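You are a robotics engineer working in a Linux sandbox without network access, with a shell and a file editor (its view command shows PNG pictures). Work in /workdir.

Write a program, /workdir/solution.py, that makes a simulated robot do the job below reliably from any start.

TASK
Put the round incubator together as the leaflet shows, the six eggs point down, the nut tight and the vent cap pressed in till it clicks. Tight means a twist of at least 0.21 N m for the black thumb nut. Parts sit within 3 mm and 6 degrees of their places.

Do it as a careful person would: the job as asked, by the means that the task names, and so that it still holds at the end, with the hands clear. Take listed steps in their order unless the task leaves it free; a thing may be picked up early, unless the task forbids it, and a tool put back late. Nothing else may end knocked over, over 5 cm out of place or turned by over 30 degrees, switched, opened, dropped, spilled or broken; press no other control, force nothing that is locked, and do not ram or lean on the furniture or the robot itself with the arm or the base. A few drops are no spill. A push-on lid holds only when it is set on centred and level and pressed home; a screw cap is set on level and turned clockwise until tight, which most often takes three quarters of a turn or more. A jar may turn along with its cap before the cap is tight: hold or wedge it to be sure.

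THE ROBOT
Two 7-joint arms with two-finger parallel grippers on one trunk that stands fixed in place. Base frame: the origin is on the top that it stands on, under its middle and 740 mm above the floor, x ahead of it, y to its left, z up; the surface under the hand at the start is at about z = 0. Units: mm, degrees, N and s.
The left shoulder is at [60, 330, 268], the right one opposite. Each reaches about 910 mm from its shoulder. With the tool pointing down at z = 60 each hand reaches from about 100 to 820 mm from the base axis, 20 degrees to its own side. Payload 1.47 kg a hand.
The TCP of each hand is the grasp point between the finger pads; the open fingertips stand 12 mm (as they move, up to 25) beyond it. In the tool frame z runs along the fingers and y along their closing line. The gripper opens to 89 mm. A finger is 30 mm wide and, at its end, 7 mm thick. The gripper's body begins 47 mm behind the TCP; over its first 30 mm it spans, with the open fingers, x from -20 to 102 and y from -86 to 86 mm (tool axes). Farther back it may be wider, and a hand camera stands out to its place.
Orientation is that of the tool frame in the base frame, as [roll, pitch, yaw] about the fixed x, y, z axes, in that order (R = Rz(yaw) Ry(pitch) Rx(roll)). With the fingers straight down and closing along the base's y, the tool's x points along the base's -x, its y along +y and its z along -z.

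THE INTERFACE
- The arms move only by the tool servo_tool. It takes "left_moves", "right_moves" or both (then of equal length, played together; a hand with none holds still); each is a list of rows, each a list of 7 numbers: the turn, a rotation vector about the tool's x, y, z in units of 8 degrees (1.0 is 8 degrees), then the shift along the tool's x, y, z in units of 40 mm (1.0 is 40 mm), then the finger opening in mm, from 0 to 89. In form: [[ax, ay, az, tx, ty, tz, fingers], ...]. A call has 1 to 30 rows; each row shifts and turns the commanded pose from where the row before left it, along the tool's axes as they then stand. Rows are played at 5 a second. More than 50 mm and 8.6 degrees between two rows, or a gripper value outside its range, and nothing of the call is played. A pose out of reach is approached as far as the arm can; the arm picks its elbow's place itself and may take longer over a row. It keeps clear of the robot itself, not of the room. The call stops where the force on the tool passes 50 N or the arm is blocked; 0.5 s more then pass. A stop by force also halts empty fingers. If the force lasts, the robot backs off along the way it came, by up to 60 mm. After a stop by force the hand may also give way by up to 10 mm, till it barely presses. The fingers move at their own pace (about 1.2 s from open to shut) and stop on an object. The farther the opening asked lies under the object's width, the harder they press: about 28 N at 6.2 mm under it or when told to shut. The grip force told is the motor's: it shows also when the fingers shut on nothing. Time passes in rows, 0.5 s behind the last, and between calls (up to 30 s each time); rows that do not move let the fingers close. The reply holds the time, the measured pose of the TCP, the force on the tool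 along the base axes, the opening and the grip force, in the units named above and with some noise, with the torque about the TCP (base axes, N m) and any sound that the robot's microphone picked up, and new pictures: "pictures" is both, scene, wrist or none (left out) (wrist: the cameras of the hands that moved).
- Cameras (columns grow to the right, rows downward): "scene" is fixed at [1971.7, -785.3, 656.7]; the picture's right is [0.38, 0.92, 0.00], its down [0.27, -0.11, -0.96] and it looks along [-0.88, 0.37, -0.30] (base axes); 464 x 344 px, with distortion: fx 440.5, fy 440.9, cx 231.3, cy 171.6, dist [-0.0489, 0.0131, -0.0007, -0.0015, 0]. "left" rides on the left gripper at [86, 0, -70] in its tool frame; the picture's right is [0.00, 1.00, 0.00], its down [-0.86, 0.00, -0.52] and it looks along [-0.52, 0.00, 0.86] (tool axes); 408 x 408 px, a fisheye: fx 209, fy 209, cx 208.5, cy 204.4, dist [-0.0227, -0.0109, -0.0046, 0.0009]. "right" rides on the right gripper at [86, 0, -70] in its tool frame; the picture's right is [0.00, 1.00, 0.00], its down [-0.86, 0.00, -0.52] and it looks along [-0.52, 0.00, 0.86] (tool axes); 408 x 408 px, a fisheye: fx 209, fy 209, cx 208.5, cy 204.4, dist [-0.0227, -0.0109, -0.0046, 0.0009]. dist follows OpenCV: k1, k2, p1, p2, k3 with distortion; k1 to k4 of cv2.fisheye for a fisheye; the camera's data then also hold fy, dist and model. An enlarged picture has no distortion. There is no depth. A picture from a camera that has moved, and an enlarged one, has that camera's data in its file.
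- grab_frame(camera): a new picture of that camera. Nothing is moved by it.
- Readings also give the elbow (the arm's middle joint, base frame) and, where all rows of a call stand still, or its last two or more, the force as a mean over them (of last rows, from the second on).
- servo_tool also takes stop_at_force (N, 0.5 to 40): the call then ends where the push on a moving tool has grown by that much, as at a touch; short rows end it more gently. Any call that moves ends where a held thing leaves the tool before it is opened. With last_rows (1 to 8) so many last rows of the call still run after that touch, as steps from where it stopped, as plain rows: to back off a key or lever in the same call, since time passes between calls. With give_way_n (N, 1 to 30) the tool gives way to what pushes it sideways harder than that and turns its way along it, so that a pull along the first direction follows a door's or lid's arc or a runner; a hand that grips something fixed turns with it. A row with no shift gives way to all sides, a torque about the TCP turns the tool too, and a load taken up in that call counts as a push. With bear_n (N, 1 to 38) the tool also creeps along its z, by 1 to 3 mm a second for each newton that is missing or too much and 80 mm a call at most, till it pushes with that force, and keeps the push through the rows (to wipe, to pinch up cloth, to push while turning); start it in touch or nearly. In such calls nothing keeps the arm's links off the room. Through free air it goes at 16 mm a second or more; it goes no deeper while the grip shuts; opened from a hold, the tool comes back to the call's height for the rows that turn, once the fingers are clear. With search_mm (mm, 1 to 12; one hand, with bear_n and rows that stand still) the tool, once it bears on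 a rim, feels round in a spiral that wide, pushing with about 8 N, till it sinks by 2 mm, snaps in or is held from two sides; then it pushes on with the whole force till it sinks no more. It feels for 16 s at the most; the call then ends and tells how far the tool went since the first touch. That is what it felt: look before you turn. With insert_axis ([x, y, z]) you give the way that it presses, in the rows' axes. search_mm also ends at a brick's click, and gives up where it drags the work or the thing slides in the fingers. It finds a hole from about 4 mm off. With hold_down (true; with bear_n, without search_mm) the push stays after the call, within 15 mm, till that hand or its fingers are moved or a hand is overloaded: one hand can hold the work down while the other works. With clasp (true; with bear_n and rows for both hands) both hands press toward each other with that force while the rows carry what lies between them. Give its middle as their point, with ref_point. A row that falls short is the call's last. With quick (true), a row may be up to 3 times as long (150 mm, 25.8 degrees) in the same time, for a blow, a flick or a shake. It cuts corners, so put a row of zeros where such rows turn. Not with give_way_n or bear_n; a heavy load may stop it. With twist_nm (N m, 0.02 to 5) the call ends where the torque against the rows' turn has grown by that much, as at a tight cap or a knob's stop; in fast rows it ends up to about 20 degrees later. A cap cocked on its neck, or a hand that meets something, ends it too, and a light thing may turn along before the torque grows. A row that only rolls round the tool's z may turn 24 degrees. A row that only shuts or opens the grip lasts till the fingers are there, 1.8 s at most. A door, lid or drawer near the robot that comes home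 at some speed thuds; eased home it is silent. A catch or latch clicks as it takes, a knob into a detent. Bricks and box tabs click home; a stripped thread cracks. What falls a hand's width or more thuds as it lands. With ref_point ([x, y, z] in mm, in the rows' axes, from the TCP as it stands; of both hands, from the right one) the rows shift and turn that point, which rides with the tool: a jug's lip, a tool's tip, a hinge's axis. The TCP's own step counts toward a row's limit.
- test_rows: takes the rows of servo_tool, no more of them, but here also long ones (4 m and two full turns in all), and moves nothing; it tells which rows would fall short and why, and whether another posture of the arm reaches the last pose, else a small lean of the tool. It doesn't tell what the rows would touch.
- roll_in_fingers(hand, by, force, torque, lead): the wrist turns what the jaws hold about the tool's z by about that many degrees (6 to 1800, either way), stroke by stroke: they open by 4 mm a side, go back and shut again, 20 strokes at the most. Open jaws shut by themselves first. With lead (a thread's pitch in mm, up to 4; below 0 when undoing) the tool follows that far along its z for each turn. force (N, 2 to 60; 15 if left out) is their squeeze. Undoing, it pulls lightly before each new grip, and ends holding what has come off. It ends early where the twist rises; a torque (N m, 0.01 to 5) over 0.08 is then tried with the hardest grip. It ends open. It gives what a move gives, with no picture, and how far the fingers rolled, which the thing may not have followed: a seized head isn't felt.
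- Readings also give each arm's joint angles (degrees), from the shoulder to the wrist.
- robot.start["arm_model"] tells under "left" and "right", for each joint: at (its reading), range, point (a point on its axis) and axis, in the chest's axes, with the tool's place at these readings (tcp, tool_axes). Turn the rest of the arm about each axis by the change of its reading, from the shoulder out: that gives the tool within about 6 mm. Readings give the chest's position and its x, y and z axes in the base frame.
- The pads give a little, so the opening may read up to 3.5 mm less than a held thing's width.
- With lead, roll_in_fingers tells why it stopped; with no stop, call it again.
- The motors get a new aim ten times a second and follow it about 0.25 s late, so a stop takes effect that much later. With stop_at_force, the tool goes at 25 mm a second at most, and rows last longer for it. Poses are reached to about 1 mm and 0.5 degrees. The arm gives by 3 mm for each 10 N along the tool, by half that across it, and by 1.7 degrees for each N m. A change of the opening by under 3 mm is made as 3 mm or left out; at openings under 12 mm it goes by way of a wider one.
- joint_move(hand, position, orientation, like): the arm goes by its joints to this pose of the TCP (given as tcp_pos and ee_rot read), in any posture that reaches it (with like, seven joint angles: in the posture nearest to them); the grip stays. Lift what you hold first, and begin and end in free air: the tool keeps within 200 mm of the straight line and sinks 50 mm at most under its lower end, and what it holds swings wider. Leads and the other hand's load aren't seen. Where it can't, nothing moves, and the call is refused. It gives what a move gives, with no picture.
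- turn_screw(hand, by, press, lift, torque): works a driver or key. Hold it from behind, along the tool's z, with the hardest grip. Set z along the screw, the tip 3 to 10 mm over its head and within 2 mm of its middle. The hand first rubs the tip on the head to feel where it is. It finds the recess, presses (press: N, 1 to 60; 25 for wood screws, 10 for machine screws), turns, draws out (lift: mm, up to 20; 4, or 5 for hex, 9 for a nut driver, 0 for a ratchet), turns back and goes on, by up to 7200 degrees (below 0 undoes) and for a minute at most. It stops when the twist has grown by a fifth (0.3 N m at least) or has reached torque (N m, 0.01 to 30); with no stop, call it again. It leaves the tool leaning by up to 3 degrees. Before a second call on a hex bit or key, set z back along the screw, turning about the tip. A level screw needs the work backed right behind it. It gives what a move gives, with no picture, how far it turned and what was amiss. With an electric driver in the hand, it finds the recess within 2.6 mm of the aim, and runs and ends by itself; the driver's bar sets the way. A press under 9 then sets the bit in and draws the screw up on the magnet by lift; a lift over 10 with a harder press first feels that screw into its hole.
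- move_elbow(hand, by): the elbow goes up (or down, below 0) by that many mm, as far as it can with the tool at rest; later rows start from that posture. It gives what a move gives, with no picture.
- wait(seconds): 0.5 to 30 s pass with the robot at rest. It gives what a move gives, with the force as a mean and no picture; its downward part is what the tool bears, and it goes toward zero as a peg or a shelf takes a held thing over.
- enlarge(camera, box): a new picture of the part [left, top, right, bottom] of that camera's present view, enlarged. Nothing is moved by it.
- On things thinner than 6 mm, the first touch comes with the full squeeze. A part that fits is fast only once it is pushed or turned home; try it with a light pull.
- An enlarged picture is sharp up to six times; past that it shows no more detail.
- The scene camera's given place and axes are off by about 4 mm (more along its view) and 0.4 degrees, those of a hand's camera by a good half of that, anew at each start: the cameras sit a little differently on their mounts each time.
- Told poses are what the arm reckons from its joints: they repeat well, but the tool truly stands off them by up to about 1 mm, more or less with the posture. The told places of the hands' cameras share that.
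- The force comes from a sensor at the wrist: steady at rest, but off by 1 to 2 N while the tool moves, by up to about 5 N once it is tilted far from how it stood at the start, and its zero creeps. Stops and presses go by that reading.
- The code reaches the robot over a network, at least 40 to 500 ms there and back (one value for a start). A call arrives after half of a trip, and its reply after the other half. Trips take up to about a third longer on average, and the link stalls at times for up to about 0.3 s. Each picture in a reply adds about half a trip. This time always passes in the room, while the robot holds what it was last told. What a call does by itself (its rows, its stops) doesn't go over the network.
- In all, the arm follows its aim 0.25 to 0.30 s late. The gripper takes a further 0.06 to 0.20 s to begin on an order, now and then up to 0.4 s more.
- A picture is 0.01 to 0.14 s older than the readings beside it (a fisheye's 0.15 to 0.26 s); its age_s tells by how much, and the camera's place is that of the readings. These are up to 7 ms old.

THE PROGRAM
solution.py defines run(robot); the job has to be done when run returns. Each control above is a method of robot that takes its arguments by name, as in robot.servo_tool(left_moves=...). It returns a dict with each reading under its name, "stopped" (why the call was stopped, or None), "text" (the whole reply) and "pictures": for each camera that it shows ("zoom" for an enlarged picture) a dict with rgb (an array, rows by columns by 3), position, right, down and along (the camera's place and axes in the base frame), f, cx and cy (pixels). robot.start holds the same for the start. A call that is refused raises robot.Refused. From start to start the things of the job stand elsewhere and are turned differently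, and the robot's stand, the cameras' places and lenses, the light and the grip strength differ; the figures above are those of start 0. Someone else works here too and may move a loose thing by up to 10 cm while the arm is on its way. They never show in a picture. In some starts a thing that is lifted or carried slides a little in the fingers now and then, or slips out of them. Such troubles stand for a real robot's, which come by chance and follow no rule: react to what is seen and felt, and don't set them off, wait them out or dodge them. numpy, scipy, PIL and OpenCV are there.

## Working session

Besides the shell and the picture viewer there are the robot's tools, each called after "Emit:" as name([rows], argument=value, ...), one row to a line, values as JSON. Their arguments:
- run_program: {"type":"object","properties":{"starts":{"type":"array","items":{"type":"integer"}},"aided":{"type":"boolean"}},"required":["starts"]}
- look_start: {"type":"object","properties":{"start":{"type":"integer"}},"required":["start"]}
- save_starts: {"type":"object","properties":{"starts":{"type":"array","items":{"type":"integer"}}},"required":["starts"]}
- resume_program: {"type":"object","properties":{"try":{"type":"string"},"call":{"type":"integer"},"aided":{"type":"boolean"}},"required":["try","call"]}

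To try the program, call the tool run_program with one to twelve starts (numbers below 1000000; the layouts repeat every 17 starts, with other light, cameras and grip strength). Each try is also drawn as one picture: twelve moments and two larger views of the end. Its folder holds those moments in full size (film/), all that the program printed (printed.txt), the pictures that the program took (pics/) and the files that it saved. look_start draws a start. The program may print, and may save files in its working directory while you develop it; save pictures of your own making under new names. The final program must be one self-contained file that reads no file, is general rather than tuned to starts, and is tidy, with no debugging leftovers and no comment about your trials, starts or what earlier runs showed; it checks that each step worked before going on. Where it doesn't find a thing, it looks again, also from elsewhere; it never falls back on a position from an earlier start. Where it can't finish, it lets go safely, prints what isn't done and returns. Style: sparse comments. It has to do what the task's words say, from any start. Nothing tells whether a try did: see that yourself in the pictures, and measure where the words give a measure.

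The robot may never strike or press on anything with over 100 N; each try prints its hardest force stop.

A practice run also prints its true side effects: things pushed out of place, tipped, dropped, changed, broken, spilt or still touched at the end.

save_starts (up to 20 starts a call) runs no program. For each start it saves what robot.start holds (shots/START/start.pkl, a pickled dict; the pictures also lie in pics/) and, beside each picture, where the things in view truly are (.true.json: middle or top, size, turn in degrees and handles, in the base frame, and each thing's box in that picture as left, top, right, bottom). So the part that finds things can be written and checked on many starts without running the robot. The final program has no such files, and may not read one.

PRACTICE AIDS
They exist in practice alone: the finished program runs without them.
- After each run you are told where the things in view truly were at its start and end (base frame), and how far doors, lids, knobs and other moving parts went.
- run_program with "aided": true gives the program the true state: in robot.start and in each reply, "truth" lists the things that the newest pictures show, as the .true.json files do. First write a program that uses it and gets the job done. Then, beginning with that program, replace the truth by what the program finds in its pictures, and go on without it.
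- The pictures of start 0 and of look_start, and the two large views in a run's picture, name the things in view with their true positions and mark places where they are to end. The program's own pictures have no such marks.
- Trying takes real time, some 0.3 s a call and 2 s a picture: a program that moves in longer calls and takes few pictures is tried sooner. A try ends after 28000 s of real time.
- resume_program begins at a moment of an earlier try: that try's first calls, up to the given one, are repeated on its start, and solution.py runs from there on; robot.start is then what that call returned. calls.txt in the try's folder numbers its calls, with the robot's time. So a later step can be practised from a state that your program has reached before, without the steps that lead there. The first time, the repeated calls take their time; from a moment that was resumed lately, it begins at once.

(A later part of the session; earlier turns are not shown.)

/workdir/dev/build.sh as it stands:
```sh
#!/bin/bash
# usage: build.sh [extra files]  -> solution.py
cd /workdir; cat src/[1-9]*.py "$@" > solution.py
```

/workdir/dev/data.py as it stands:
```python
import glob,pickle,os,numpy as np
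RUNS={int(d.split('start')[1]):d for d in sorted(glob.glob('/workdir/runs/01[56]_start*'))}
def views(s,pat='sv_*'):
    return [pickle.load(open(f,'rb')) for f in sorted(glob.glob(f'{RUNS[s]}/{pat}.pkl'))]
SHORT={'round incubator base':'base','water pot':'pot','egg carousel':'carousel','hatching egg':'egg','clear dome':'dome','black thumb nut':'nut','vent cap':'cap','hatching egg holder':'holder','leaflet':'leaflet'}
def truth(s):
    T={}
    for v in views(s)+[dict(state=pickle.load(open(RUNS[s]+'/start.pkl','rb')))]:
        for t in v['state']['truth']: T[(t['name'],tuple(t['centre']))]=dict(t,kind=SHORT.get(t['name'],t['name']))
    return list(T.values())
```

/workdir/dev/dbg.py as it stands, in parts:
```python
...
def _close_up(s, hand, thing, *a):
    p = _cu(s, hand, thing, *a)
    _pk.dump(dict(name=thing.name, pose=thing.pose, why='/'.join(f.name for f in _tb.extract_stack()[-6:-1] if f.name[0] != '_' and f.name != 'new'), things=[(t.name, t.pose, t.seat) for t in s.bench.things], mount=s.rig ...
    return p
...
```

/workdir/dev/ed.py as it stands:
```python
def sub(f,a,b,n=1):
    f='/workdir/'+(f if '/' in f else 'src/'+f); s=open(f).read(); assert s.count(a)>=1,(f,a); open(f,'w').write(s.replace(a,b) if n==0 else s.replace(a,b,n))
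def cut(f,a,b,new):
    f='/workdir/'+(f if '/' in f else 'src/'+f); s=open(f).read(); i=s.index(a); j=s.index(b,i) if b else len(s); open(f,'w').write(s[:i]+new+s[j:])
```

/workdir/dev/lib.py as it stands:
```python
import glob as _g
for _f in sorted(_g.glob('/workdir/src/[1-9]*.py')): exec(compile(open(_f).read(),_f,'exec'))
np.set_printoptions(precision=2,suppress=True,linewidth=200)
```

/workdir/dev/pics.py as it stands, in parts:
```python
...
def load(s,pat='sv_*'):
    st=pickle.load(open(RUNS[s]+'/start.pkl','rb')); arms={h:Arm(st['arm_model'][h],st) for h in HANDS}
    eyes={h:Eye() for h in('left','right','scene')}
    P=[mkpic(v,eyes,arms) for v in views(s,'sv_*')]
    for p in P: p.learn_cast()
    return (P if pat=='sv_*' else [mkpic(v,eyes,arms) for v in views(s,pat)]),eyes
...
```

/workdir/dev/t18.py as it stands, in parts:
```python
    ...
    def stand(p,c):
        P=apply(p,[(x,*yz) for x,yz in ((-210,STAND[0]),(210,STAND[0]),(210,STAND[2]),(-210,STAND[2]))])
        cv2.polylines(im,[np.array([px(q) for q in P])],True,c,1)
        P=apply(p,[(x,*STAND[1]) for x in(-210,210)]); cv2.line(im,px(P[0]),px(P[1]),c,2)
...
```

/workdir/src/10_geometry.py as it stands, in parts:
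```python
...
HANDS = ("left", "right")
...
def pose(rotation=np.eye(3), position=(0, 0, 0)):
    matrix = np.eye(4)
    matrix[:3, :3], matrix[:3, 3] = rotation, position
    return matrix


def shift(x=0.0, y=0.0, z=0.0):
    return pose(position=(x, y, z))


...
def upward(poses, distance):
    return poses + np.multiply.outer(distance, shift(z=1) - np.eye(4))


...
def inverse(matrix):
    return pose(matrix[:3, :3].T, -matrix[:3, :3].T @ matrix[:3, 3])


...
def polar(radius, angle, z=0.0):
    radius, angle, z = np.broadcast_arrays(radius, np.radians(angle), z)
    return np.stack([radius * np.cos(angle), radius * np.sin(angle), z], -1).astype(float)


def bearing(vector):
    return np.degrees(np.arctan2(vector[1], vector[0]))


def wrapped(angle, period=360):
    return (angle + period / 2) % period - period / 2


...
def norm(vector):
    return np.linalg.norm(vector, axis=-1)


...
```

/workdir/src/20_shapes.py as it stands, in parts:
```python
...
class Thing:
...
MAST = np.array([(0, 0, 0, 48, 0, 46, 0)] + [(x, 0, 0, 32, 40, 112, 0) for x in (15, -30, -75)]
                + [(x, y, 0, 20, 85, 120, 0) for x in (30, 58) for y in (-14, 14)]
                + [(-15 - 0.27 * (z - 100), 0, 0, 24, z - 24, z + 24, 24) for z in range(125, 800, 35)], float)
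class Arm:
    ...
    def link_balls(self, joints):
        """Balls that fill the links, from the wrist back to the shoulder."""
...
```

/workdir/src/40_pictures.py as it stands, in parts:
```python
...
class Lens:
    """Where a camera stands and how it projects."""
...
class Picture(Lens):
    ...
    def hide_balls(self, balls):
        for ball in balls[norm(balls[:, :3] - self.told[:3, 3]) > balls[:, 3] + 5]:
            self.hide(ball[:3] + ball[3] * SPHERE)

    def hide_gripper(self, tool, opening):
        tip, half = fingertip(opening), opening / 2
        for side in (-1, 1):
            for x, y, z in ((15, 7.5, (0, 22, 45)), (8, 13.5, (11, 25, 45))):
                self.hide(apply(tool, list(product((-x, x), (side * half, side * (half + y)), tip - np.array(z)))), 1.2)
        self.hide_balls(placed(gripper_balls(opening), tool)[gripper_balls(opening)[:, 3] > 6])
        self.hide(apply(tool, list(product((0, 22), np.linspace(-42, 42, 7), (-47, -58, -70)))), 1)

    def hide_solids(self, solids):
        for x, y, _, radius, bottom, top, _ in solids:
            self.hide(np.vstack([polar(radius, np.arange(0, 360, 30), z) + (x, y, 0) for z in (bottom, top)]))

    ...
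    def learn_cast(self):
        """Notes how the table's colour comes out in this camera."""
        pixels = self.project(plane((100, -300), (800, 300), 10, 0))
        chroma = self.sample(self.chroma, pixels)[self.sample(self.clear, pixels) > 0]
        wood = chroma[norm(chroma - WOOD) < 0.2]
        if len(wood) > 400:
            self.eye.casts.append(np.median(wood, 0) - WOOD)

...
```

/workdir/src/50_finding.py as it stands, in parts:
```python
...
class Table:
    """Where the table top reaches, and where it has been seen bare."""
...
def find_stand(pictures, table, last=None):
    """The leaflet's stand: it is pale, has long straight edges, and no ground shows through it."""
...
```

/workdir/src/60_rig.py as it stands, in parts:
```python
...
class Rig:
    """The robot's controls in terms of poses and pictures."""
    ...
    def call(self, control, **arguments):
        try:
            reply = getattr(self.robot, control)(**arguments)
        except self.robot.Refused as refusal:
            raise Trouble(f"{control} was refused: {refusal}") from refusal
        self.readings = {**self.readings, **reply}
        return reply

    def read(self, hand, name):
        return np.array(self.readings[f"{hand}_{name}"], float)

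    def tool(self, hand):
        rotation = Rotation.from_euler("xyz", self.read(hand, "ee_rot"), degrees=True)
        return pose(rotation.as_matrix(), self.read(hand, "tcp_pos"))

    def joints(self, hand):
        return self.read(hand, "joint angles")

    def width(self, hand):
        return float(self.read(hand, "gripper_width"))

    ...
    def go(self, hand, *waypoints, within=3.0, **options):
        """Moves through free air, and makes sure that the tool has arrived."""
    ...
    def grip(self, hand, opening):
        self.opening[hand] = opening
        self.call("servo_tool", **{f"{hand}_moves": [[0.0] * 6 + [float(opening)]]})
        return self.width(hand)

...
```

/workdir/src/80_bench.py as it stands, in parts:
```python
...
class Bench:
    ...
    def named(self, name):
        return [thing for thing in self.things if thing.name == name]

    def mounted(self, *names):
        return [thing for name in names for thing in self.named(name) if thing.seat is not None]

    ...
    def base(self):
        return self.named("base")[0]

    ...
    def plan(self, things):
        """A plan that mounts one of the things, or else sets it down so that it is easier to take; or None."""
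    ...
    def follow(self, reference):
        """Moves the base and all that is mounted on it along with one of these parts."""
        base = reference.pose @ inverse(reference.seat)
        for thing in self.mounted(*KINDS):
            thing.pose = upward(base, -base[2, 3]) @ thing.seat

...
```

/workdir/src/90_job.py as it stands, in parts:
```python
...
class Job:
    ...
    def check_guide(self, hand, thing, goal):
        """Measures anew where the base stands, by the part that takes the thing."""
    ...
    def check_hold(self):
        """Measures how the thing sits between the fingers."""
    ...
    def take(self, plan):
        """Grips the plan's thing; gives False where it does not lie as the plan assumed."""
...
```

View /workdir/runs/049_start171/film.png

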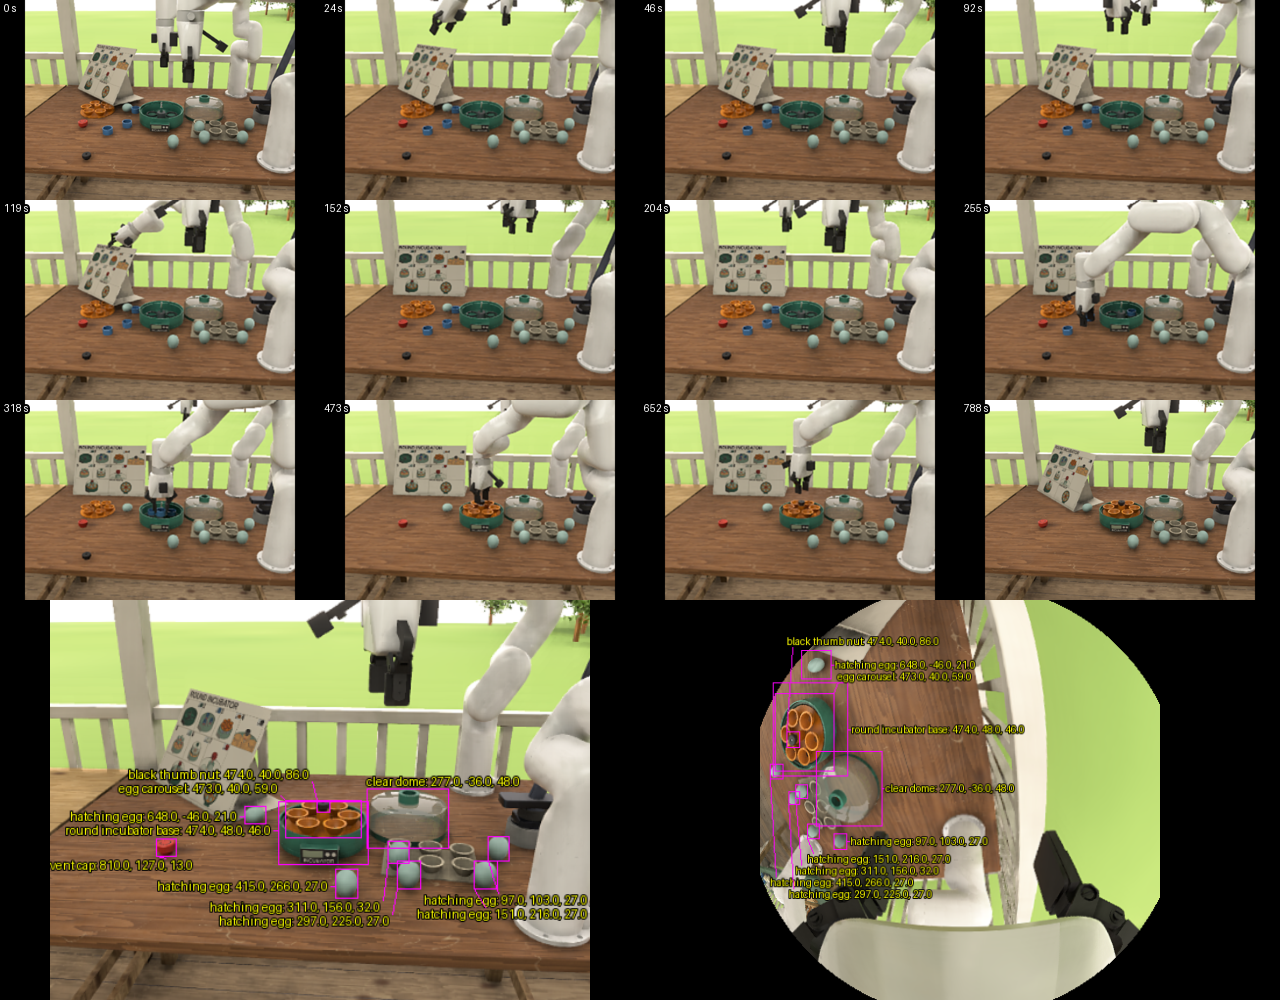

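```bash
cd /workdir/dev; cat rp.py; cat a6.py | head -50; sed -n 52,70p ../runs/049_start171/calls.txt; python - <<'E'
import pickle,glob
for f in sorted(glob.glob('../runs/049_start171/p00[4-6]*.pkl')):
    d=pickle.load(open(f,'rb')); s=d['state']; h=d['hand']
    print(f[-9:],h,d.get('model'),s[h+'_tcp_pos'],s[h+'_ee_rot'],d['position'],d['f'],d.get('age_s'))
E
```

```text
"""replay helpers for runs with dbg logging"""
from pics import *
import re,sys
class Run:
    def __init__(s,d):
        s.d=d if d.startswith('/') else '/workdir/runs/'+d
        s.start=pickle.load(open(s.d+'/start.pkl','rb')); s.arms={h:Arm(s.start['arm_model'][h],s.start) for h in HANDS}
        s.eyes={h:Eye() for h in('left','right','scene')}; s.log=open(s.d+'/log.txt').read()
        for h,m in re.findall(r'calibrate (\w+) [\d.]+ \[([^\]]*)\]',s.log): s.eyes[h].mount=np.array(m.split(),float)
        s.nums=sorted(int(f[-8:-4]) for f in glob.glob(s.d+'/p[0-9]*.pkl'))
        for n in s.nums[:12]:
            p=s.pic(n)
            if p.wide: p.learn_cast()
    def raw(s,n): return pickle.load(open(f'{s.d}/p{n:04d}.pkl','rb'))
    def pic(s,n):
        v=s.raw(n); st=v['state']; h=v['hand']
        if v.get('dist') is not None: return mkpic(v,s.eyes,s.arms)
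        p=Picture(v,s.eyes[h],tool_of(st,h)); p.name=v['name']; p.hide_gripper(tool_of(st,h),st[h+'_gripper_width']); return p
    def truth(s,n,name=None): return [t for t in s.raw(n)['state'].get('truth',[]) if name is None or name in t['name']]
def ctx(R,n):
    c=pickle.load(open(f'{R.d}/c{n:04d}.pkl','rb')); c['things']=[Thing(a,b,s) for a,b,s in c['things']]; return c
def cases(R):
    out=[]
    for f in sorted(glob.glob(R.d+'/c[0-9]*.pkl')):
        n=int(f[-8:-4]); c=ctx(R,n); c['n']=n; out.append(c)
    return out
NAMES={v:k for k,v in SHORT.items()}
def true_thing(R,n,name,near):
    L=[t for t in R.truth(n) if t['name']==NAMES[name]]
    if not L: return None
    t=min(L,key=lambda t:norm(np.array(t['centre'])-near[:3,3])); c=np.array(t['centre'],float)
    h={'pot':12.5,'egg':27.2,'carousel':17,'nut':9,'dome':47.5,'cap':13,'base':46}[name]
    if name=='base': return Thing(name,shift(*(c[:2]-polar(8,t['yaw']-90)[:2]))@turn(z=t['yaw']-90)),t
    return Thing(name,shift(*c)@turn(z=t['yaw'])@shift(z=-h)),t
def sheet(items,cols=4,size=480,out='/tmp/a.png'):
    ims=[]
    for p,things,label in items:
        im=overlay(p,things); cv2.putText(im,label,(8,30),0,1.0,(0,255,0),2); ims.append(im)
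    grid(ims,cols,size,out)
from rp import *
items=[]
def cpic(R,c):
    p=R.pic(c['n']); p.eye=Eye(c['mount'],p.eye.casts); t=min([x for x in c['things'] if x.name==c['name']],key=lambda x:norm(x.pose[:3,3]-c['pose'][:3,3]))
    b=Bench(None); b.things=c['things']; t.pose=c['pose']; p.blockers=b.blockers(t); return p,t
if __name__=='__main__':
  for d,ns in (('020_start0',(101,139,192,200,215,224,246,283,311,320,430,437)),):
    R=Run(d)
    for n in ns:
        if n==101: p=R.pic(102); t=Thing('base',shift(369.2,-61.8)@turn(z=-90.3)); c=dict(name='base',why='cal')
        else: c=ctx(R,n); c['n']=n; p,t=cpic(R,c)
        m=fit(t,[p],freedoms(2,2,1,yaw=1),(3,2,1.5,1,.7))
        items.append((p,[t],f"{d[-1]} {n} {c['name']} {m:.2f}"))
  sheet(items,4,500)
52 81.6 s servo_tool
53 81.8 s grab_frame
54 82.0 s enlarge
55 86.5 s servo_tool
56 89.4 s joint_move
57 92.3 s joint_move
58 92.5 s test_rows
59 94.6 s servo_tool
60 94.8 s grab_frame
61 95.0 s enlarge
62 95.3 s test_rows
63 99.0 s servo_tool
64 99.2 s grab_frame
65 99.4 s enlarge
66 99.7 s test_rows
67 103.4 s servo_tool
68 103.6 s grab_frame
69 103.8 s enlarge
70 106.0 s servo_tool
p0041.pkl right fisheye [364.9, -383.5, 399.9] [180.0, 0.1, -10.1] [ 450.2 -399.5  470. ] 209.0 0.243
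p0045.pkl right fisheye [465.3, 58.5, 167.5] [179.9, -0.3, -63.3] [504.9 -18.3 238. ] 209.0 0.231
p0046.pkl right None [465.3, 58.5, 167.5] [179.9, -0.3, -63.3] [505.  -18.3 238.2] 448.0 0.235
p0049.pkl right fisheye [460.4, 28.8, 168.6] [180.0, -0.1, 41.8] [524.8  85.2 238.6] 209.0 0.212
p0050.pkl right None [460.4, 28.8, 168.6] [180.0, -0.1, 41.8] [524.8  85.2 238.5] 446.7 0.226
p0053.pkl right fisheye [491.6, 30.7, 167.3] [-179.8, 0.1, 146.7] [421.   77.4 237.6] 209.0 0.214
p0054.pkl right None [491.6, 30.7, 167.3] [-179.8, 0.1, 146.7] [421.   77.4 237.6] 445.1 0.221
p0060.pkl left fisheye [489.6, 52.5, 167.6] [179.8, 0.0, -139.9] [423.7  -1.9 236.8] 209.0 0.185
p0061.pkl left None [489.6, 52.5, 167.6] [179.8, 0.0, -139.9] [423.7  -2.1 236.9] 448.0 0.192
p0064.pkl left fisheye [459.2, 50.2, 168.4] [179.9, -0.1, -34.9] [529.1   2.3 237.8] 209.0 0.199
p0065.pkl left None [459.2, 50.2, 168.4] [179.9, -0.1, -34.9] [529.1   2.2 237.7] 447.6 0.203
p0068.pkl left fisheye [468.7, 20.7, 167.6] [-179.8, -0.1, 69.9] [498.4 102.4 237.1] 209.0 0.197
p0069.pkl left None [468.7, 20.7, 167.6] [-179.8, -0.1, 69.9] [498.4 102.4 237.2] 448.0 0.201
```

```bash
cd /workdir; cat dev/x.py; cat dev/e17.py; cat > dev/e19.py <<'E'

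def run(robot):
    rig = Rig(robot); h = 'left'
    print(rig.tool(h)[:3,3], rig.read(h,'ee_rot'), rig.width(h), rig.read(h,'wrist_force'), rig.joints(h))
    for _ in range(3):
        r = rig.call("roll_in_fingers", hand=h, by=720, force=20, torque=0.1, lead=1.0)
        print(rig.tool(h)[:3,3], rig.read(h,'ee_rot'), rig.width(h), rig.read(h,'wrist_force'), rig.joints(h))
        print([l for l in r['text'].split('\n') if 'roll' in l or 'stroke' in l or 'stop' in l][:3])
E
dev/build.sh dev/e19.py
```

```text
import pickle as _pk, re
np.set_printoptions(precision=1, suppress=True, linewidth=220, legacy='1.25')
def resumed(robot, run):
    st=_pk.load(open(f'/workdir/runs/{run}/start.pkl','rb'))
    robot.start={**st,**robot.start,'pictures':st['pictures']}
    rig=Rig(robot); rig.lenses={h:Lens(st['pictures'][h],rig.eyes[h],pose(Rotation.from_euler('xyz',st[h+'_ee_rot'],degrees=True).as_matrix(),st[h+'_tcp_pos'])) for h in HANDS}
    return rig

def run(robot):
    rig=resumed(robot,'041_start3'); rig.opening['left']=36
    print(robot.start['text'][:700]); print(robot.start['stopped'])
```

Emit:
resume_program(try="049_start171", call=243, aided=true)

```text
start 171: the program crashed; ended at 430 s after 0 calls; force stops 0; side effects: none; picture: runs/050_start171/film.png
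truly, at the start (base frame, mm): round incubator base middle [474.0, 48.0, 46.0], turned 180.0 degrees; water pot middle [687.0, 176.0, 13.0], turned -77.0 degrees; water pot middle [605.0, -39.0, 13.0], turned -179.0 degrees; water pot middle [618.0, 110.0, 13.0], turned 161.0 degrees; egg carousel middle [795.0, -38.0, 17.0], turned 121.0 degrees; hatching egg middle [648.0, -46.0, 21.0], turned -64.0 degrees; hatching egg middle [97.0, 103.0, 27.0], turned 49.0 degrees; hatching egg middle [151.0, 216.0, 27.0], turned 109.0 degrees; hatching egg middle [311.0, 156.0, 32.0], turned 176.0 degrees; hatching egg middle [415.0, 266.0, 27.0], turned -23.0 degrees; hatching egg middle [297.0, 225.0, 27.0], turned -80.0 degrees; clear dome middle [277.0, -36.0, 48.0], turned -151.0 degrees; black thumb nut middle [713.0, 355.0, 9.0], turned 148.0 degrees; vent cap middle [810.0, 127.0, 13.0], turned 0.0 degrees; hatching egg holder middle [242.0, 132.0, 13.0], turned 174.0 degrees
truly, at the end (base frame, mm): round incubator base middle [474.0, 48.0, 46.0], turned 180.0 degrees; water pot middle [473.0, 93.0, 27.0], turned -138.0 degrees; water pot middle [428.0, 14.0, 27.0], turned -133.0 degrees; water pot middle [518.0, 14.0, 27.0], turned 142.0 degrees; egg carousel middle [473.0, 40.0, 59.0], turned 120.0 degrees; hatching egg middle [648.0, -46.0, 21.0], turned -64.0 degrees; hatching egg middle [97.0, 103.0, 27.0], turned 49.0 degrees; hatching egg middle [151.0, 216.0, 27.0], turned 109.0 degrees; hatching egg middle [311.0, 156.0, 32.0], turned 176.0 degrees; hatching egg middle [415.0, 266.0, 27.0], turned -23.0 degrees; hatching egg middle [297.0, 225.0, 27.0], turned -80.0 degrees; clear dome middle [277.0, -36.0, 48.0], turned -151.0 degrees; black thumb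 nut middle [474.0, 40.0, 91.0], turned 116.0 degrees; vent cap middle [810.0, 127.0, 13.0], turned 0.0 degrees; hatching egg holder middle [242.0, 132.0, 13.0], turned 174.0 degrees
Traceback (most recent call last):
  File "solution.py", line 2030, in run
    rig = Rig(robot); h = 'left'
  File "solution.py", line 973, in __init__
    self.lenses = {hand: Lens(robot.start["pictures"][hand], self.eyes[hand], self.tool(hand)) for hand in HANDS}
                              ~~~~~~~~~~~~~~~~~~~~~~~^^^^^^
KeyError: 'left'
```

```bash
cd /workdir; sed -i "s/rig = Rig(robot)/rig = resumed(robot,'049_start171')/" dev/e19.py; dev/build.sh dev/x.py dev/e19.py
```

```text
(no output)
```

Emit:
resume_program(try="049_start171", call=243, aided=true)

```text
start 171: the program ran to its end; ended at 597 s after 3 calls; force stops 0; side effects: none; picture: runs/051_start171/film.png
truly, at the start (base frame, mm): round incubator base middle [474.0, 48.0, 46.0], turned 180.0 degrees; water pot middle [687.0, 176.0, 13.0], turned -77.0 degrees; water pot middle [605.0, -39.0, 13.0], turned -179.0 degrees; water pot middle [618.0, 110.0, 13.0], turned 161.0 degrees; egg carousel middle [795.0, -38.0, 17.0], turned 121.0 degrees; hatching egg middle [648.0, -46.0, 21.0], turned -64.0 degrees; hatching egg middle [97.0, 103.0, 27.0], turned 49.0 degrees; hatching egg middle [151.0, 216.0, 27.0], turned 109.0 degrees; hatching egg middle [311.0, 156.0, 32.0], turned 176.0 degrees; hatching egg middle [415.0, 266.0, 27.0], turned -23.0 degrees; hatching egg middle [297.0, 225.0, 27.0], turned -80.0 degrees; clear dome middle [277.0, -36.0, 48.0], turned -151.0 degrees; black thumb nut middle [713.0, 355.0, 9.0], turned 148.0 degrees; vent cap middle [810.0, 127.0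, 13.0], turned 0.0 degrees; hatching egg holder middle [242.0, 132.0, 13.0], turned 174.0 degrees
truly, at the end (base frame, mm): round incubator base middle [474.0, 48.0, 46.0], turned 180.0 degrees; egg carousel middle [473.0, 40.0, 59.0], turned 120.0 degrees; hatching egg middle [648.0, -46.0, 21.0], turned -64.0 degrees; hatching egg middle [97.0, 103.0, 27.0], turned 49.0 degrees; hatching egg middle [151.0, 216.0, 27.0], turned 109.0 degrees; hatching egg middle [311.0, 156.0, 32.0], turned 176.0 degrees; hatching egg middle [415.0, 266.0, 27.0], turned -23.0 degrees; hatching egg middle [297.0, 225.0, 27.0], turned -80.0 degrees; clear dome middle [277.0, -36.0, 48.0], turned -151.0 degrees; black thumb nut middle [474.0, 40.0, 85.0], turned 127.0 degrees; vent cap middle [810.0, 127.0, 13.0], turned 0.0 degrees; hatching egg holder middle [242.0, 132.0, 13.0], turned 174.0 degrees
[472.1  40.8 112. ] [179.9   0.2 -35. ] 42.0 [ 0.  -0.5 -0.1] [ 21.   15.3  14.7 118.5  -5.1  46.9   3.7]
[471.5  39.6 113.3] [-179.5    0.3  144.8] 47.2 [ 0.5 -0.2 -0.3] [  -6.4   19.8   43.9  118.4  -17.7   48.1 -167.5]
['fingers rolled: 720.0', 'strokes: 5']
[471.9  39.9 114. ] [-178.9    0.7  144.4] 46.8 [ 0.5 -0.5 -0.3] [  -8.8   20.2   46.1  118.6  -18.1   47.9 -167.9]
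['fingers rolled: 720.0', 'strokes: 5']
[472.5  39.9 113.3] [-178.5    1.3  143.5] 46.4 [ 0.4 -0.6 -0.5] [ -11.7   20.9   49.   119.1  -19.4   47.2 -168.1]
['fingers rolled: 720.0', 'strokes: 5']
```

```bash
cd /workdir; sed -n 103,116p runs/049_start170/log.txt | cut -c1-250; sed -n 286,296p runs/049_start170/calls.txt; grep -n -B6 -A14 "held thing left" runs/049_start175/log.txt | cut -c1-220 | head -60; ls runs/049_start170 | grep -v pkl
```

```text
 626.4 #281 PLAN egg right [ 426.1 -220.6    0. ] tilt 0.0 yaw 0.0 lean 0 heading 15 -> [390.7 -95.7  46. ] tilt 0.0 yaw 15.1 final
 629.6 #284   examine 1 egg 0.89 [ 424.5 -220.9    0. ] tilt 0.0 yaw 0.0 moved [-1.62 -0.29  0.  ]
 634.4 #287   measure egg [0.96 0.96] [ 424.2 -221.1    0. ] tilt 0.0 yaw 0.0 moved [-0.26 -0.24  0.  ]
 637.0 #288   take True 40.3 20.9
 639.4 #289     servo_tool {} stopped: stopped in row 9 (right hand): the held thing left the tool heard: crash
 639.4 #289       truth hatching egg [2104.0, -10905.0, -60713.0] tilt 14 yaw -80.0
 639.4 #289 !! mount the right hand did not get through: stopped in row 9 (right hand): the held thing left the tool; the commanded pose is now the measured one
 664.2 #306   any_way egg 0.41 from [ 393.63 -171.44   27.48] middle [ 392.66 -174.32   18.53] [ 375.5 -179.2   -2.4] tilt 40.5 yaw -10.3
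 664.2 #306   find_on_base egg False [ 390.3 -145.5   81.5] tilt 0.5 yaw 10.0
 664.2 #307   find_on_table egg False [ 390.3 -145.5   81.5] tilt 0.5 yaw 10.0
 719.4 #346 stock [('base', [420.0, -45.0], 0), ('carousel', [420.0, -45.0], 0), ('pot', [375.0, -20.0], 0), ('pot', [420.0, -97.0], 0), ('pot', [465.0, -19.0], 0), ('nut', [420.0, -45.0], 0), ('egg', [479.0, -45.0], 0), ('dome', [636.0, 80.0], 0), (
 719.4 #346   find_again egg [ 390.3 -145.5   81.5] tilt 0.5 yaw 10.0
 719.4 #346 PLAN egg right [ 399.6 -185.3    0. ] tilt 0.0 yaw 0.0 lean 0 heading 75 -> [390.7 -95.7  46. ] tilt 0.0 yaw -29.9 final
 735.2 #350   examine 1 egg 0.41 [ 386.7 -197.5   18.1] tilt 83.8 yaw -43.5 moved [-12.93 -12.21  18.13]
286 634.4 s servo_tool
287 634.7 s enlarge
288 637.0 s servo_tool
289 639.4 s servo_tool
290 641.9 s servo_tool
291 644.7 s wait
292 647.1 s servo_tool
293 648.7 s servo_tool
294 651.8 s joint_move
295 652.1 s test_rows
296 654.3 s servo_tool
109- 728.6 #253   lower [ 0.75 -0.66 -0.17] [-0.4  0.4  0.4]
110- 732.1 #256   measure egg [0.93 0.93] [450.5  95.6  46. ] tilt 1.4 yaw 0.4 moved [-0.72  0.56  0.01]
111- 732.1 #256 PLAN egg left [475.3 278.1   0. ] tilt 0.0 yaw 0.0 lean 0 heading 0 -> [508.5  96.2  46. ] tilt 0.0 yaw 15.4 final
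112- 737.6 #259   examine 1 egg 0.91 [474.6 277.7   0. ] tilt 0.0 yaw 0.0 moved [-0.66 -0.43  0.  ]
113- 743.7 #262   measure egg [0.91 0.91] [474.5 278.1  -0. ] tilt 0.0 yaw 0.0 moved [-0.15  0.41 -0.  ]
114- 748.0 #263   take True 41.7 16.7
115: 751.6 #264     servo_tool {} stopped: stopped in row 13 (left hand): the held thing left the tool heard: None
116- 751.6 #264       truth hatching egg [608.0, 132.0, 26.0] tilt 145 yaw -106.0
117- 751.6 #264       truth vent cap [652.0, 157.0, 13.0] tilt 0 yaw 19.0
118: 751.6 #264 !! mount the left hand did not get through: stopped in row 13 (left hand): the held thing left the tool; the commanded pose is now the measured one
119- 753.3 #265       truth hatching egg [587.0, 131.0, 21.0] tilt 84 yaw -60.0
120- 782.1 #281   any_way egg 0.76 from [587.82 131.71  27.48] middle [588.11 133.07  18.6 ] [564.  119.8  18.4] tilt 89.6 yaw -61.1
121- 782.1 #281   book egg False
122- 782.1 #281   find_on_base egg True [564.  119.8  18.4] tilt 89.6 yaw -61.1
123- 782.1 #281   find_again egg [564.  119.8  18.4] tilt 89.6 yaw -61.1
124- 782.1 #281 PLAN egg left [403.8 292.4   0. ] tilt 0.0 yaw 0.0 lean 0 heading 0 -> [508.5  96.2  46. ] tilt 0.0 yaw 15.4 final
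125- 799.7 #286   examine 1 egg 0.9 [402.8 291.8   0. ] tilt 0.0 yaw 0.0 moved [-0.95 -0.63  0.  ]
126- 805.6 #289   measure egg [0.92 0.92] [402.9 292.    0. ] tilt 0.0 yaw 0.0 moved [0.09 0.19 0.  ]
127- 809.0 #290   take True 41.7 16.4
128- 813.6 #291       truth hatching egg [508.0, 95.0, 109.0] tilt 0 yaw 42.0
129- 813.6 #292   hold [0.92] [ 0.06  0.22  0.   -0.   -0.    0.  ] width 41.7
130- 813.6 #293   measure carousel [0.84 0.84] [480.   45.5  42. ] tilt 0.0 yaw 0.4 moved [ 0.19 -0.24  0.  ]
131- 821.3 #296       truth hatching egg [508.0, 95.0, 90.0] tilt 1 yaw 42.0
132- 825.6 #298     servo_tool {'stop_at_force': 3} stopped: stopped in row 8 (left hand): touch heard: None
calls.txt
film
film.png
log.txt
pics
printed.txt
solution.py
```

```bash
cd /workdir; grep -n -B12 -A42 "does not sit" runs/049_start12/log.txt | cut -c1-220 | head -90
```

```text
137- 692.2 #303       truth hatching egg [539.0, 45.0, 90.0] tilt 2 yaw -42.0
138- 698.4 #307     servo_tool {'stop_at_force': 3} stopped: stopped in row 8 (right hand): touch heard: None
139- 698.4 #307       truth hatching egg [539.0, 45.0, 74.0] tilt 2 yaw -42.0
140- 698.4 #307   lower [ 0.13  0.46 -0.39] [-0.1 -0.6  0.9]
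141- 699.9 #308       truth hatching egg [539.0, 45.0, 73.0] tilt 0 yaw -42.0
142- 701.4 #310   measure egg [0.91 0.91] [536.2  45.2  46. ] tilt 1.9 yaw 0.1 moved [-0.47 -0.99  0.02]
143- 701.4 #310 PLAN egg left [395.7 225.4   0. ] tilt 0.0 yaw 0.0 lean 0 heading -15 -> [507.4  95.8  46. ] tilt 0.0 yaw 0.1 final
144- 713.2 #316   examine 1 egg 0.91 [393.6 225.    0. ] tilt 0.0 yaw 0.0 moved [-2.14 -0.37  0.  ]
145- 718.0 #319   measure egg [0.95 0.95] [393.8 225.2  -0. ] tilt 0.0 yaw 0.0 moved [ 0.15  0.17 -0.  ]
146- 720.5 #320   take True 40.9 20.5
147- 725.0 #321       truth hatching egg [491.0, 100.0, 95.0] tilt 32 yaw -179.0
148- 725.0 #322   hold [0.   0.47 0.38] [0. 0. 0. 0. 0. 0.] width 37.6
149: 725.0 #322 !! mount the egg does not sit in the fingers as it should
150- 725.0 #322   ONWARD [600. 200.   0.] tilt 0.0 yaw 0.0 relay
151- 725.0 #323   hold [0.   0.48 0.35] [0. 0. 0. 0. 0. 0.] width 37.6
152- 734.6 #324       truth hatching egg [585.0, 205.0, 45.0] tilt 31 yaw -179.0
153- 736.8 #325     servo_tool {'stop_at_force': 8} stopped: stopped in row 7 (left hand): touch heard: None
154- 736.8 #325       truth hatching egg [587.0, 204.0, 25.0] tilt 39 yaw 179.0
155- 738.0 #326       truth hatching egg [614.0, 209.0, 22.0] tilt 102 yaw 39.0
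156- 740.8 #327       truth hatching egg [598.0, 191.0, 21.0] tilt 84 yaw -122.0
157- 742.3 #328       truth hatching egg [597.0, 188.0, 21.0] tilt 84 yaw -122.0
158- 746.4 #331   examine 1 egg 0.51 [618.  173.2  18.3] tilt 84.1 yaw 45.7 moved [ 18.25 -17.14  18.28]
159- 746.4 #331   find_on_table egg True [618.  173.2  18.3] tilt 84.1 yaw 45.7
160- 746.4 #331   find_again egg [618.  173.2  18.3] tilt 84.1 yaw 45.7
161- 746.4 #331 PLAN egg left [154.2  68.2   3.8] tilt 8.1 yaw 0.4 lean 4 heading -30 -> [507.4  95.8  46. ] tilt 0.0 yaw 15.1 final
162- 754.4 #335   examine 1 egg 0.92 [149.3  67.8   3.9] tilt 2.2 yaw 0.6 moved [-4.94 -0.37  0.16]
163- 754.4 #335   take False 59.7 0.0
164- 754.4 #335 PLAN egg left [149.3  67.8   3.9] tilt 2.2 yaw 0.6 lean 2 heading -74 -> [420.5  45.4  46. ] tilt 0.0 yaw 0.1 final
165- 759.2 #338   examine 1 egg 0.95 [152.5  66.4   3.9] tilt 4.2 yaw 0.7 moved [ 3.17 -1.34 -0.06]
166- 764.2 #341   measure egg [0.84 0.84] [152.1  66.4   3.9] tilt 4.2 yaw 0.7 moved [-0.33 -0.08  0.  ]
167- 766.9 #342   take True 41.2 19.8
168- 772.0 #343       truth hatching egg [420.0, 47.0, 109.0] tilt 4 yaw 175.0
169- 772.0 #344   hold [0.66 0.44 0.74] [-0.73  0.67  0.    0.   -0.35 -0.  ] width 41.2
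170- 772.0 #345   measure carousel [0.8 0.8] [480.3  43.7  42. ] tilt 0.0 yaw -0.2 moved [ 1.8 -1.8  0. ]
171- 774.5 #346       truth hatching egg [423.0, 45.0, 108.0] tilt 4 yaw 174.0
172- 776.3 #347       truth hatching egg [423.0, 45.0, 89.0] tilt 4 yaw 174.0
173- 782.4 #351     servo_tool {'stop_at_force': 3} stopped: stopped in row 8 (left hand): touch heard: None
174- 782.4 #351       truth hatching egg [423.0, 44.0, 74.0] tilt 4 yaw 174.0
175- 782.4 #351   lower [-0.13 -0.48  0.53] [-0.3  0.3  0.5]
176- 783.9 #352       truth hatching egg [422.0, 45.0, 73.0] tilt 0 yaw 176.0
177- 785.4 #354   measure egg [0.84 0.84] [424.3  42.7  46.1] tilt 4.4 yaw -0.1 moved [ 2.16 -0.75  0.08]
178- 785.4 #354 PLAN egg left [618.  173.2  18.3] tilt 84.1 yaw 45.7 lean 42 heading -44 -> [660. 220.   0.] tilt 0.0 yaw -30.0 relay
179- 793.5 #359   examine 1 egg 0.78 [572.5 200.1  25.4] tilt 98.9 yaw 60.6 moved [-45.52  26.92   7.08]
180- 812.7 #373   examine 4 egg 0.68 [572.1 199.7  17.2] tilt 81.8 yaw 64.4 moved [-0.36 -0.44 -8.19]
181- 812.7 #373   take False 88.8 0.1
182- 812.7 #373 PLAN egg left [572.1 199.7  17.2] tilt 81.8 yaw 64.4 lean 24 heading -27 -> [640. 240.   0.] tilt 0.0 yaw 90.0 relay
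183- 822.1 #376   examine 5 egg 0.69 [572.  199.6  18.3] tilt 84.1 yaw 64.2 moved [-0.19 -0.03  1.13]
184- 830.9 #379   measure egg [0.94 0.94] [572.4 199.5  18.3] tilt 84.1 yaw 64.2 moved [ 0.48 -0.16  0.  ]
185- 833.4 #380   take True 40.9 20.7
186- 837.2 #381       truth hatching egg [642.0, 240.0, 57.0] tilt 0 yaw -140.0
187- 837.2 #382   hold [0.93] [ 0.42  1.02  0.65  0.    0.14 -0.  ] width 40.9
188- 841.1 #384       truth hatching egg [640.0, 241.0, 31.0] tilt 0 yaw -140.0
189- 846.5 #388     servo_tool {'stop_at_force': 3} stopped: stopped in row 4 (left hand): touch heard: None
190- 846.5 #388       truth hatching egg [640.0, 241.0, 27.0] tilt 0 yaw -140.0
191- 846.5 #388   lower [-0.23  0.47  0.67] [-0.3  0.2  0.7]
```

```bash
cd /workdir/runs; for d in 020_* 023_* 029_* 031_* 041_* 048_* 049_*; do [ -f $d/log.txt ] && awk -v d=$d '/PLAN/{n++; what=$4} /held thing left the tool heard/{print d, "slip", what, "plan#" n, $0} /END/{print d, "END plans", n}' $d/log.txt | cut -c1-170; done
```

```text
020_start0 END plans 27
020_start12 END plans 16
020_start2 END plans 13
020_start3 END plans 57
020_start4 END plans 44
020_start8 END plans 59
023_start0 slip egg plan#16  756.5 #424     servo_tool {} stopped: stopped in row 9 (right hand): the held thing left the tool heard: None
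023_start0 slip egg plan#38 1480.4 #1000     servo_tool {} stopped: stopped in row 8 (right hand): the held thing left the tool heard: crash
023_start0 END plans 42
023_start5 slip carousel plan#4  236.9 #142     servo_tool {} stopped: stopped in row 7 (left hand): the held thing left the tool heard: None
023_start5 slip carousel plan#5  258.7 #156     servo_tool {} stopped: stopped in row 5 (left hand): the held thing left the tool heard: None
023_start5 slip egg plan#10  635.6 #288     servo_tool {} stopped: stopped in row 7 (left hand): the held thing left the tool heard: None
023_start5 slip egg plan#11  659.9 #301     servo_tool {} stopped: stopped in row 6 (left hand): the held thing left the tool heard: crash
023_start5 END plans 45
023_start7 END plans 42
023_start9 END plans 
029_start0 END plans 16
029_start2 slip egg plan#6  515.5 #210     servo_tool {} stopped: stopped in row 9 (right hand): the held thing left the tool heard: crash
029_start2 END plans 12
029_start7 END plans 19
029_start9 END plans 17
031_start10 END plans 14
031_start11 END plans 31
031_start12 END plans 8
031_start13 END plans 17
031_start14 END plans 
031_start15 slip egg plan#9  593.0 #250     servo_tool {} stopped: stopped in row 7 (left hand): the held thing left the tool heard: crash
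031_start16 END plans 15
031_start3 END plans 41
031_start4 END plans 14
031_start8 END plans 15
041_start12 END plans 35
041_start14 END plans 19
041_start15 END plans 14
041_start16 END plans 17
041_start3 END plans 15
041_start5 END plans 15
041_start8 END plans 20
048_start1 END plans 23
048_start12 END plans 37
048_start15 END plans 17
048_start6 END plans 14
049_start12 END plans 25
049_start170 slip egg plan#9  639.4 #289     servo_tool {} stopped: stopped in row 9 (right hand): the held thing left the tool heard: crash
049_start170 END plans 16
049_start171 END plans 6
049_start175 slip egg plan#9  751.6 #264     servo_tool {} stopped: stopped in row 13 (left hand): the held thing left the tool heard: None
049_start175 END plans 18
049_start176 END plans 14
```

```bash
cd /workdir/dev; cat e18.py | head -60; cat pics.py | head -50; sed -n 260,266p ../runs/049_start170/calls.txt
```

```text
def run(robot):
    global BERTH, PARKED
    job=Job(robot); rig=job.rig; b=job.bench
    D=_pk.load(open('/workdir/dev/near.pkl','rb'))
    for BERTH,PARKED in ((60,(-10,310,0)),(45,(-25,430,0)),(60,(-25,430,0))):
      job.parked=set(); job.make_room()
      for s,(L,i,st,grid,inside) in D.items():
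        b.things=[Thing(*x) for x in L]; t=b.things[i]; b.stand=Thing('stand',st); b.table=Table.__new__(Table); b.table.grid=grid; b.table.inside=inside
        line=f'{BERTH} {PARKED} {s}: '
        for k in range(4):
            try: p=b.plan([t])
            except Trouble: line+='NONE'; break
            g=t.pose@p.grasp; t.refused.append((p.hand,g))
            line+=f"{p.hand[0]}{np.sign(g[2,0])*lean_of(g):.0f}@{heading_of(g):.0f}{'' if p.final else '>'}"
            try:
                job.arrive(p.hand,*p.entry); ok=rig.can_follow(p.hand,[backward(g,75),g,*p.path,p.goal@p.grasp])
                m=re.search(r'\(row (\d+): (.*?); short by ([\d.]+)',rig.readings['text'])
                line+=' OK; ' if ok else f' x({m[1]},{m[2][-9:]},{m[3]}); '
            except Trouble as e: line+=' J; '
        print(line)
from lib import *
from data import *
def tool_of(st,h): return pose(Rotation.from_euler('xyz',st[h+'_ee_rot'],degrees=True).as_matrix(),st[h+'_tcp_pos'])
def mkpic(v,eyes,arms):
    st=v['state']; h=v['hand']
    p=Picture(v,eyes[h],np.eye(4) if h=='scene' else tool_of(st,h)); p.name=v['name']
    for g in HANDS:
        p.hide_gripper(tool_of(st,g),st[g+'_gripper_width'])
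        p.hide_balls(arms[g].link_balls(np.array(st[g+'_joint angles']))[0 if g!=h else 5:])
        for x,y,_,r,b,t,_ in arms[g].column: p.hide(np.vstack([polar(r,np.arange(0,360,30),z)+(x,y,0) for z in(b,t)]))
    for x,y,_,r,b,t,_ in MAST: p.hide(np.vstack([polar(r,np.arange(0,360,30),z)+(x,y,0) for z in(b,t)]))
    return p
def load(s,pat='sv_*'):
    st=pickle.load(open(RUNS[s]+'/start.pkl','rb')); arms={h:Arm(st['arm_model'][h],st) for h in HANDS}
    eyes={h:Eye() for h in('left','right','scene')}
    P=[mkpic(v,eyes,arms) for v in views(s,'sv_*')]
    for p in P: p.learn_cast()
    return (P if pat=='sv_*' else [mkpic(v,eyes,arms) for v in views(s,pat)]),eyes
COL=dict(wood=(30,70,120),pale=(220,220,220),black=(255,0,255),blue=(255,80,0),teal=(120,140,0),orange=(0,150,255),red=(0,0,255),egg=(255,255,0))
def labels(p):
    im=np.full(p.image.shape,90,np.uint8)
    for k,c in COL.items(): im[p.share(k)>.5]=c
    im[p.clear==0]=p.image[p.clear==0][:,::-1]*.6
    return im
def grid(ims,cols,size,out):
    ims=[cv2.resize(i,(size,size),interpolation=cv2.INTER_AREA) for i in ims]
    while len(ims)%cols: ims.append(ims[0]*0)
    cv2.imwrite(out,np.vstack([np.hstack(ims[i:i+cols]) for i in range(0,len(ims),cols)]))
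def overlay(p,things,k=2):
    im=cv2.resize(p.data['rgb'][...,::-1],None,fx=k,fy=k,interpolation=cv2.INTER_CUBIC)
    for t in things:
        for u in p.project(apply(t.pose,marks_of(t,p)[:,:3])):
            u=(u+.5)*k-.5
            if abs(u).max()<3000: cv2.circle(im,(int(u[0]*16),int(u[1]*16)),24,(255,0,255),-1,cv2.LINE_AA,4)
    return im
260 595.2 s wait
261 597.2 s servo_tool
262 599.0 s servo_tool
263 599.3 s grab_frame
264 602.7 s joint_move
265 603.0 s test_rows
266 605.4 s servo_tool
```

```bash
cd /workdir; cat >> dev/x.py <<'E'
import glob as _glob
def _tool(st,h): return pose(Rotation.from_euler('xyz',st[h+'_ee_rot'],degrees=True).as_matrix(),st[h+'_tcp_pos'])
def resumed_job(robot, run, n):
    d=f'/workdir/runs/{run}'; st=_pk.load(open(d+'/start.pkl','rb'))
    robot.start={**st,**robot.start,'pictures':st['pictures']}
    job=Job(robot); rig=job.rig; log=open(d+'/log.txt').read()
    rig.lenses={h:Lens(st['pictures'][h],rig.eyes[h],_tool(st,h)) for h in HANDS}
    for h,m in re.findall(r'calibrate (\w+) \[[^\]]*\] \[([^\]]*)\]',log): rig.eyes[h].mount=np.array(m.split(),float)
    P=[]
    for f in sorted(_glob.glob(d+'/p[0-9]*.pkl'))[:12]:
        v=_pk.load(open(f,'rb')); s=v['state']; h=v['hand']; p=Picture(v,rig.eyes[h],_tool(s,h)); p.hide_solids(MAST)
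        for g,arm in rig.arms.items():
            p.hide_gripper(_tool(s,g),s[g+'_gripper_width']); p.hide_balls(arm.link_balls(np.array(s[g+'_joint angles']))[7*(g==h):]); p.hide_solids(arm.column)
        p.learn_cast(); P.append(p)
    b=job.bench; b.table=Table(P)
    c=_pk.load(open([f for f in sorted(_glob.glob(d+'/c[0-9]*.pkl')) if int(f[-8:-4])<=n][-1],'rb'))
    b.things=[Thing(*x) for x in c['things']]
    b.stand=Thing('stand',c['stand']) if c.get('stand') is not None else find_stand(P,b.table)
    for h in HANDS: rig.opening[h]=min(89,rig.width(h))
    return job
E
python - <<'E'
import sys; sys.path.insert(0,'dev')
from ed import *
sub('dev/dbg.py',"mount=s.rig.eyes[hand].mount)","mount=s.rig.eyes[hand].mount, stand=s.bench.stand and s.bench.stand.pose)")
E
grep -n "PLAN egg" runs/049_start175/log.txt | head -2 | cut -c1-100
cat > dev/e20.py <<'E'

def run(robot):
    job=resumed_job(robot,'049_start175',N0); rig=job.rig; b=job.bench
    b.mounted('nut')[0].seat=shift(z=76); b.follow(b.base)
    for r,da,z in TESTS:
        loose=[t for t in b.named('egg') if t.seat is None]
        try:
            while not job.take(plan:=b.plan(loose)): pass
            hand,egg=job.load
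            rig.go(hand,*plan.path,stride=30); job.check_hold(); job.check_guide(hand,egg,plan.goal)
            c=b.base.pose[:3,3]; a=bearing(plan.goal[:3,3]-c)+da
            tgt=pose(plan.goal[:3,:3],c+polar(r,a,z))@inverse(job.held)
            rig.go(hand,upward(tgt,rig.tool(hand)[2,3]-tgt[2,3]),tgt,stride=15)
            rig.grip(hand,58); job.load=None
            rep=rig.call('wait',seconds=2)
            rig.go(hand,upward(rig.tool(hand),90)); rig.grip(hand,89); T=rig.call('grab_frame',camera=hand)['truth']
            known=[t.middle for t in b.things if t is not egg and t.name=='egg']
            T=[t for t in T if t['name']=='hatching egg' and min(norm(np.array(t['centre'])-k) for k in known)>15]
            print((r,da,z),'closing',round(wrapped(bearing(tgt[:,1])-a,180)),[(round(norm((np.array(t['centre'])-c)[:2])),t['centre'][2],t['tilt']) for t in T])
            egg.seat=inverse(b.base.pose)@plan.goal; egg.pose=plan.goal
            if T and T[0]['centre'][2]>0: b.things.append(Thing('egg',shift(*T[0]['centre'])@shift(z=-27),shift(999)));b.things[-1].seat=inverse(b.base.pose)@b.things[-1].pose; b.things[-1].name='egg'
        except Trouble as e:
            print((r,da,z),e); 
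            if job.load: b.things.remove(job.load[1]); rig.grip(job.load[0],58); job.load=None
E
echo "N0=227; TESTS=[(80,0,75),(90,0,70),(102,0,64),(110,0,57),(80,30,75),(92,30,68)]" > dev/cfg.py; sed -n 222,232p runs/049_start175/calls.txt
```

```text
87: 647.2 #213 PLAN egg right [458.9 -95.4   0. ] tilt 0.0 yaw 0.0 lean 0 heading 45 -> [450.5  -6.4
99: 690.8 #236 PLAN egg left [302.4 128.    4. ] tilt 6.2 yaw -0.2 lean 6 heading -30 -> [449.6  95.
222 667.8 s servo_tool
223 670.9 s servo_tool
224 671.5 s enlarge
225 672.4 s enlarge
226 674.6 s servo_tool
227 676.1 s servo_tool
228 677.7 s servo_tool
229 679.9 s servo_tool
230 681.5 s servo_tool
231 683.0 s servo_tool
232 684.6 s servo_tool
```

```bash
cd /workdir; sed -i 's/N0=227/N0=213/' dev/cfg.py; sed -n 212,214p runs/049_start175/calls.txt; dev/build.sh dev/x.py dev/cfg.py dev/e20.py
```

```text
212 647.2 s servo_tool
213 647.9 s grab_frame
214 653.2 s joint_move
```

Emit:
resume_program(try="049_start175", call=213, aided=true)

```text
start 175: the program ran to its end; ended at 847 s after 100 calls; force stops 0; side effects: ri hatch3 broken; picture: runs/052_start175/film.png
truly, at the start (base frame, mm): round incubator base middle [480.0, 53.0, 46.0], turned -180.0 degrees; water pot middle [357.0, 218.0, 13.0], turned -73.0 degrees; water pot middle [572.0, 261.0, 13.0], turned -156.0 degrees; water pot middle [746.0, 133.0, 13.0], turned 8.0 degrees; egg carousel middle [823.0, -28.0, 17.0], turned -67.0 degrees; hatching egg middle [459.0, -96.0, 27.0], turned 11.0 degrees; hatching egg middle [475.0, 277.0, 27.0], turned -92.0 degrees; hatching egg middle [224.0, 337.0, 27.0], turned 115.0 degrees; hatching egg middle [306.0, 129.0, 31.0], turned -179.0 degrees; hatching egg middle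 [131.0, 141.0, 27.0], turned 84.0 degrees; hatching egg middle [403.0, 292.0, 27.0], turned 27.0 degrees; clear dome middle [250.0, -96.0, 48.0], turned 172.0 degrees; black thumb nut middle [848.0, 124.0, 9.0], turned 61.0 degrees; vent cap middle [647.0, 156.0, 13.0], turned 19.0 degrees; leaflet middle [590.0, -253.0, 133.0], turned 180.0 degrees; hatching egg holder middle [240.0, 95.0, 13.0], turned -179.0 degrees
truly, at the end (base frame, mm): round incubator base middle [480.0, 53.0, 46.0], turned 180.0 degrees; egg carousel middle [479.0, 45.0, 59.0], turned -60.0 degrees; hatching egg middle [451.0, -1.0, 81.0], turned -14.0 degrees; hatching egg middle [643.0, 139.0, 21.0], turned -4.0 degrees; hatching egg middle [555.0, 89.0, 75.0], turned 48.0 degrees; hatching egg middle [-1218.0, 8919.0, -60731.0], turned -152.0 degrees; hatching egg middle [549.0, 5.0, 79.0], turned 150.0 degrees; hatching egg middle [610.0, 221.0, 21.0], turned -126.0 degrees; clear dome middle [250.0, -96.0, 48.0], turned 172.0 degrees; black thumb nut middle [480.0, 45.0, 85.0], turned 38.0 degrees; vent cap middle [687.0, 150.0, 13.0], turned 40.0 degrees; leaflet middle [590.0, -253.0, 133.0], turned 180.0 degrees; hatching egg holder middle [238.0, 95.0, 13.0], turned -179.0 degrees
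(80, 0, 75) closing 75 [(54, 81.0, 57)]
(90, 0, 70) closing -62 [(9034, -60731.0, 71)]
(102, 0, 64) the left hand did not get through: stopped in row 7 (left hand): the held thing left the tool; the commanded pose is now the measured one
(110, 0, 57) closing 45 [(188, 21.0, 84), (9035, -60731.0, 71), (218, 21.0, 84)]
(80, 30, 75) closing 90 [(9034, -60731.0, 71), (80, 79.0, 32), (218, 21.0, 84)]
(92, 30, 68) closing -16 [(87, 75.0, 32), (9035, -60731.0, 71), (80, 79.0, 32), (219, 21.0, 84)]
```

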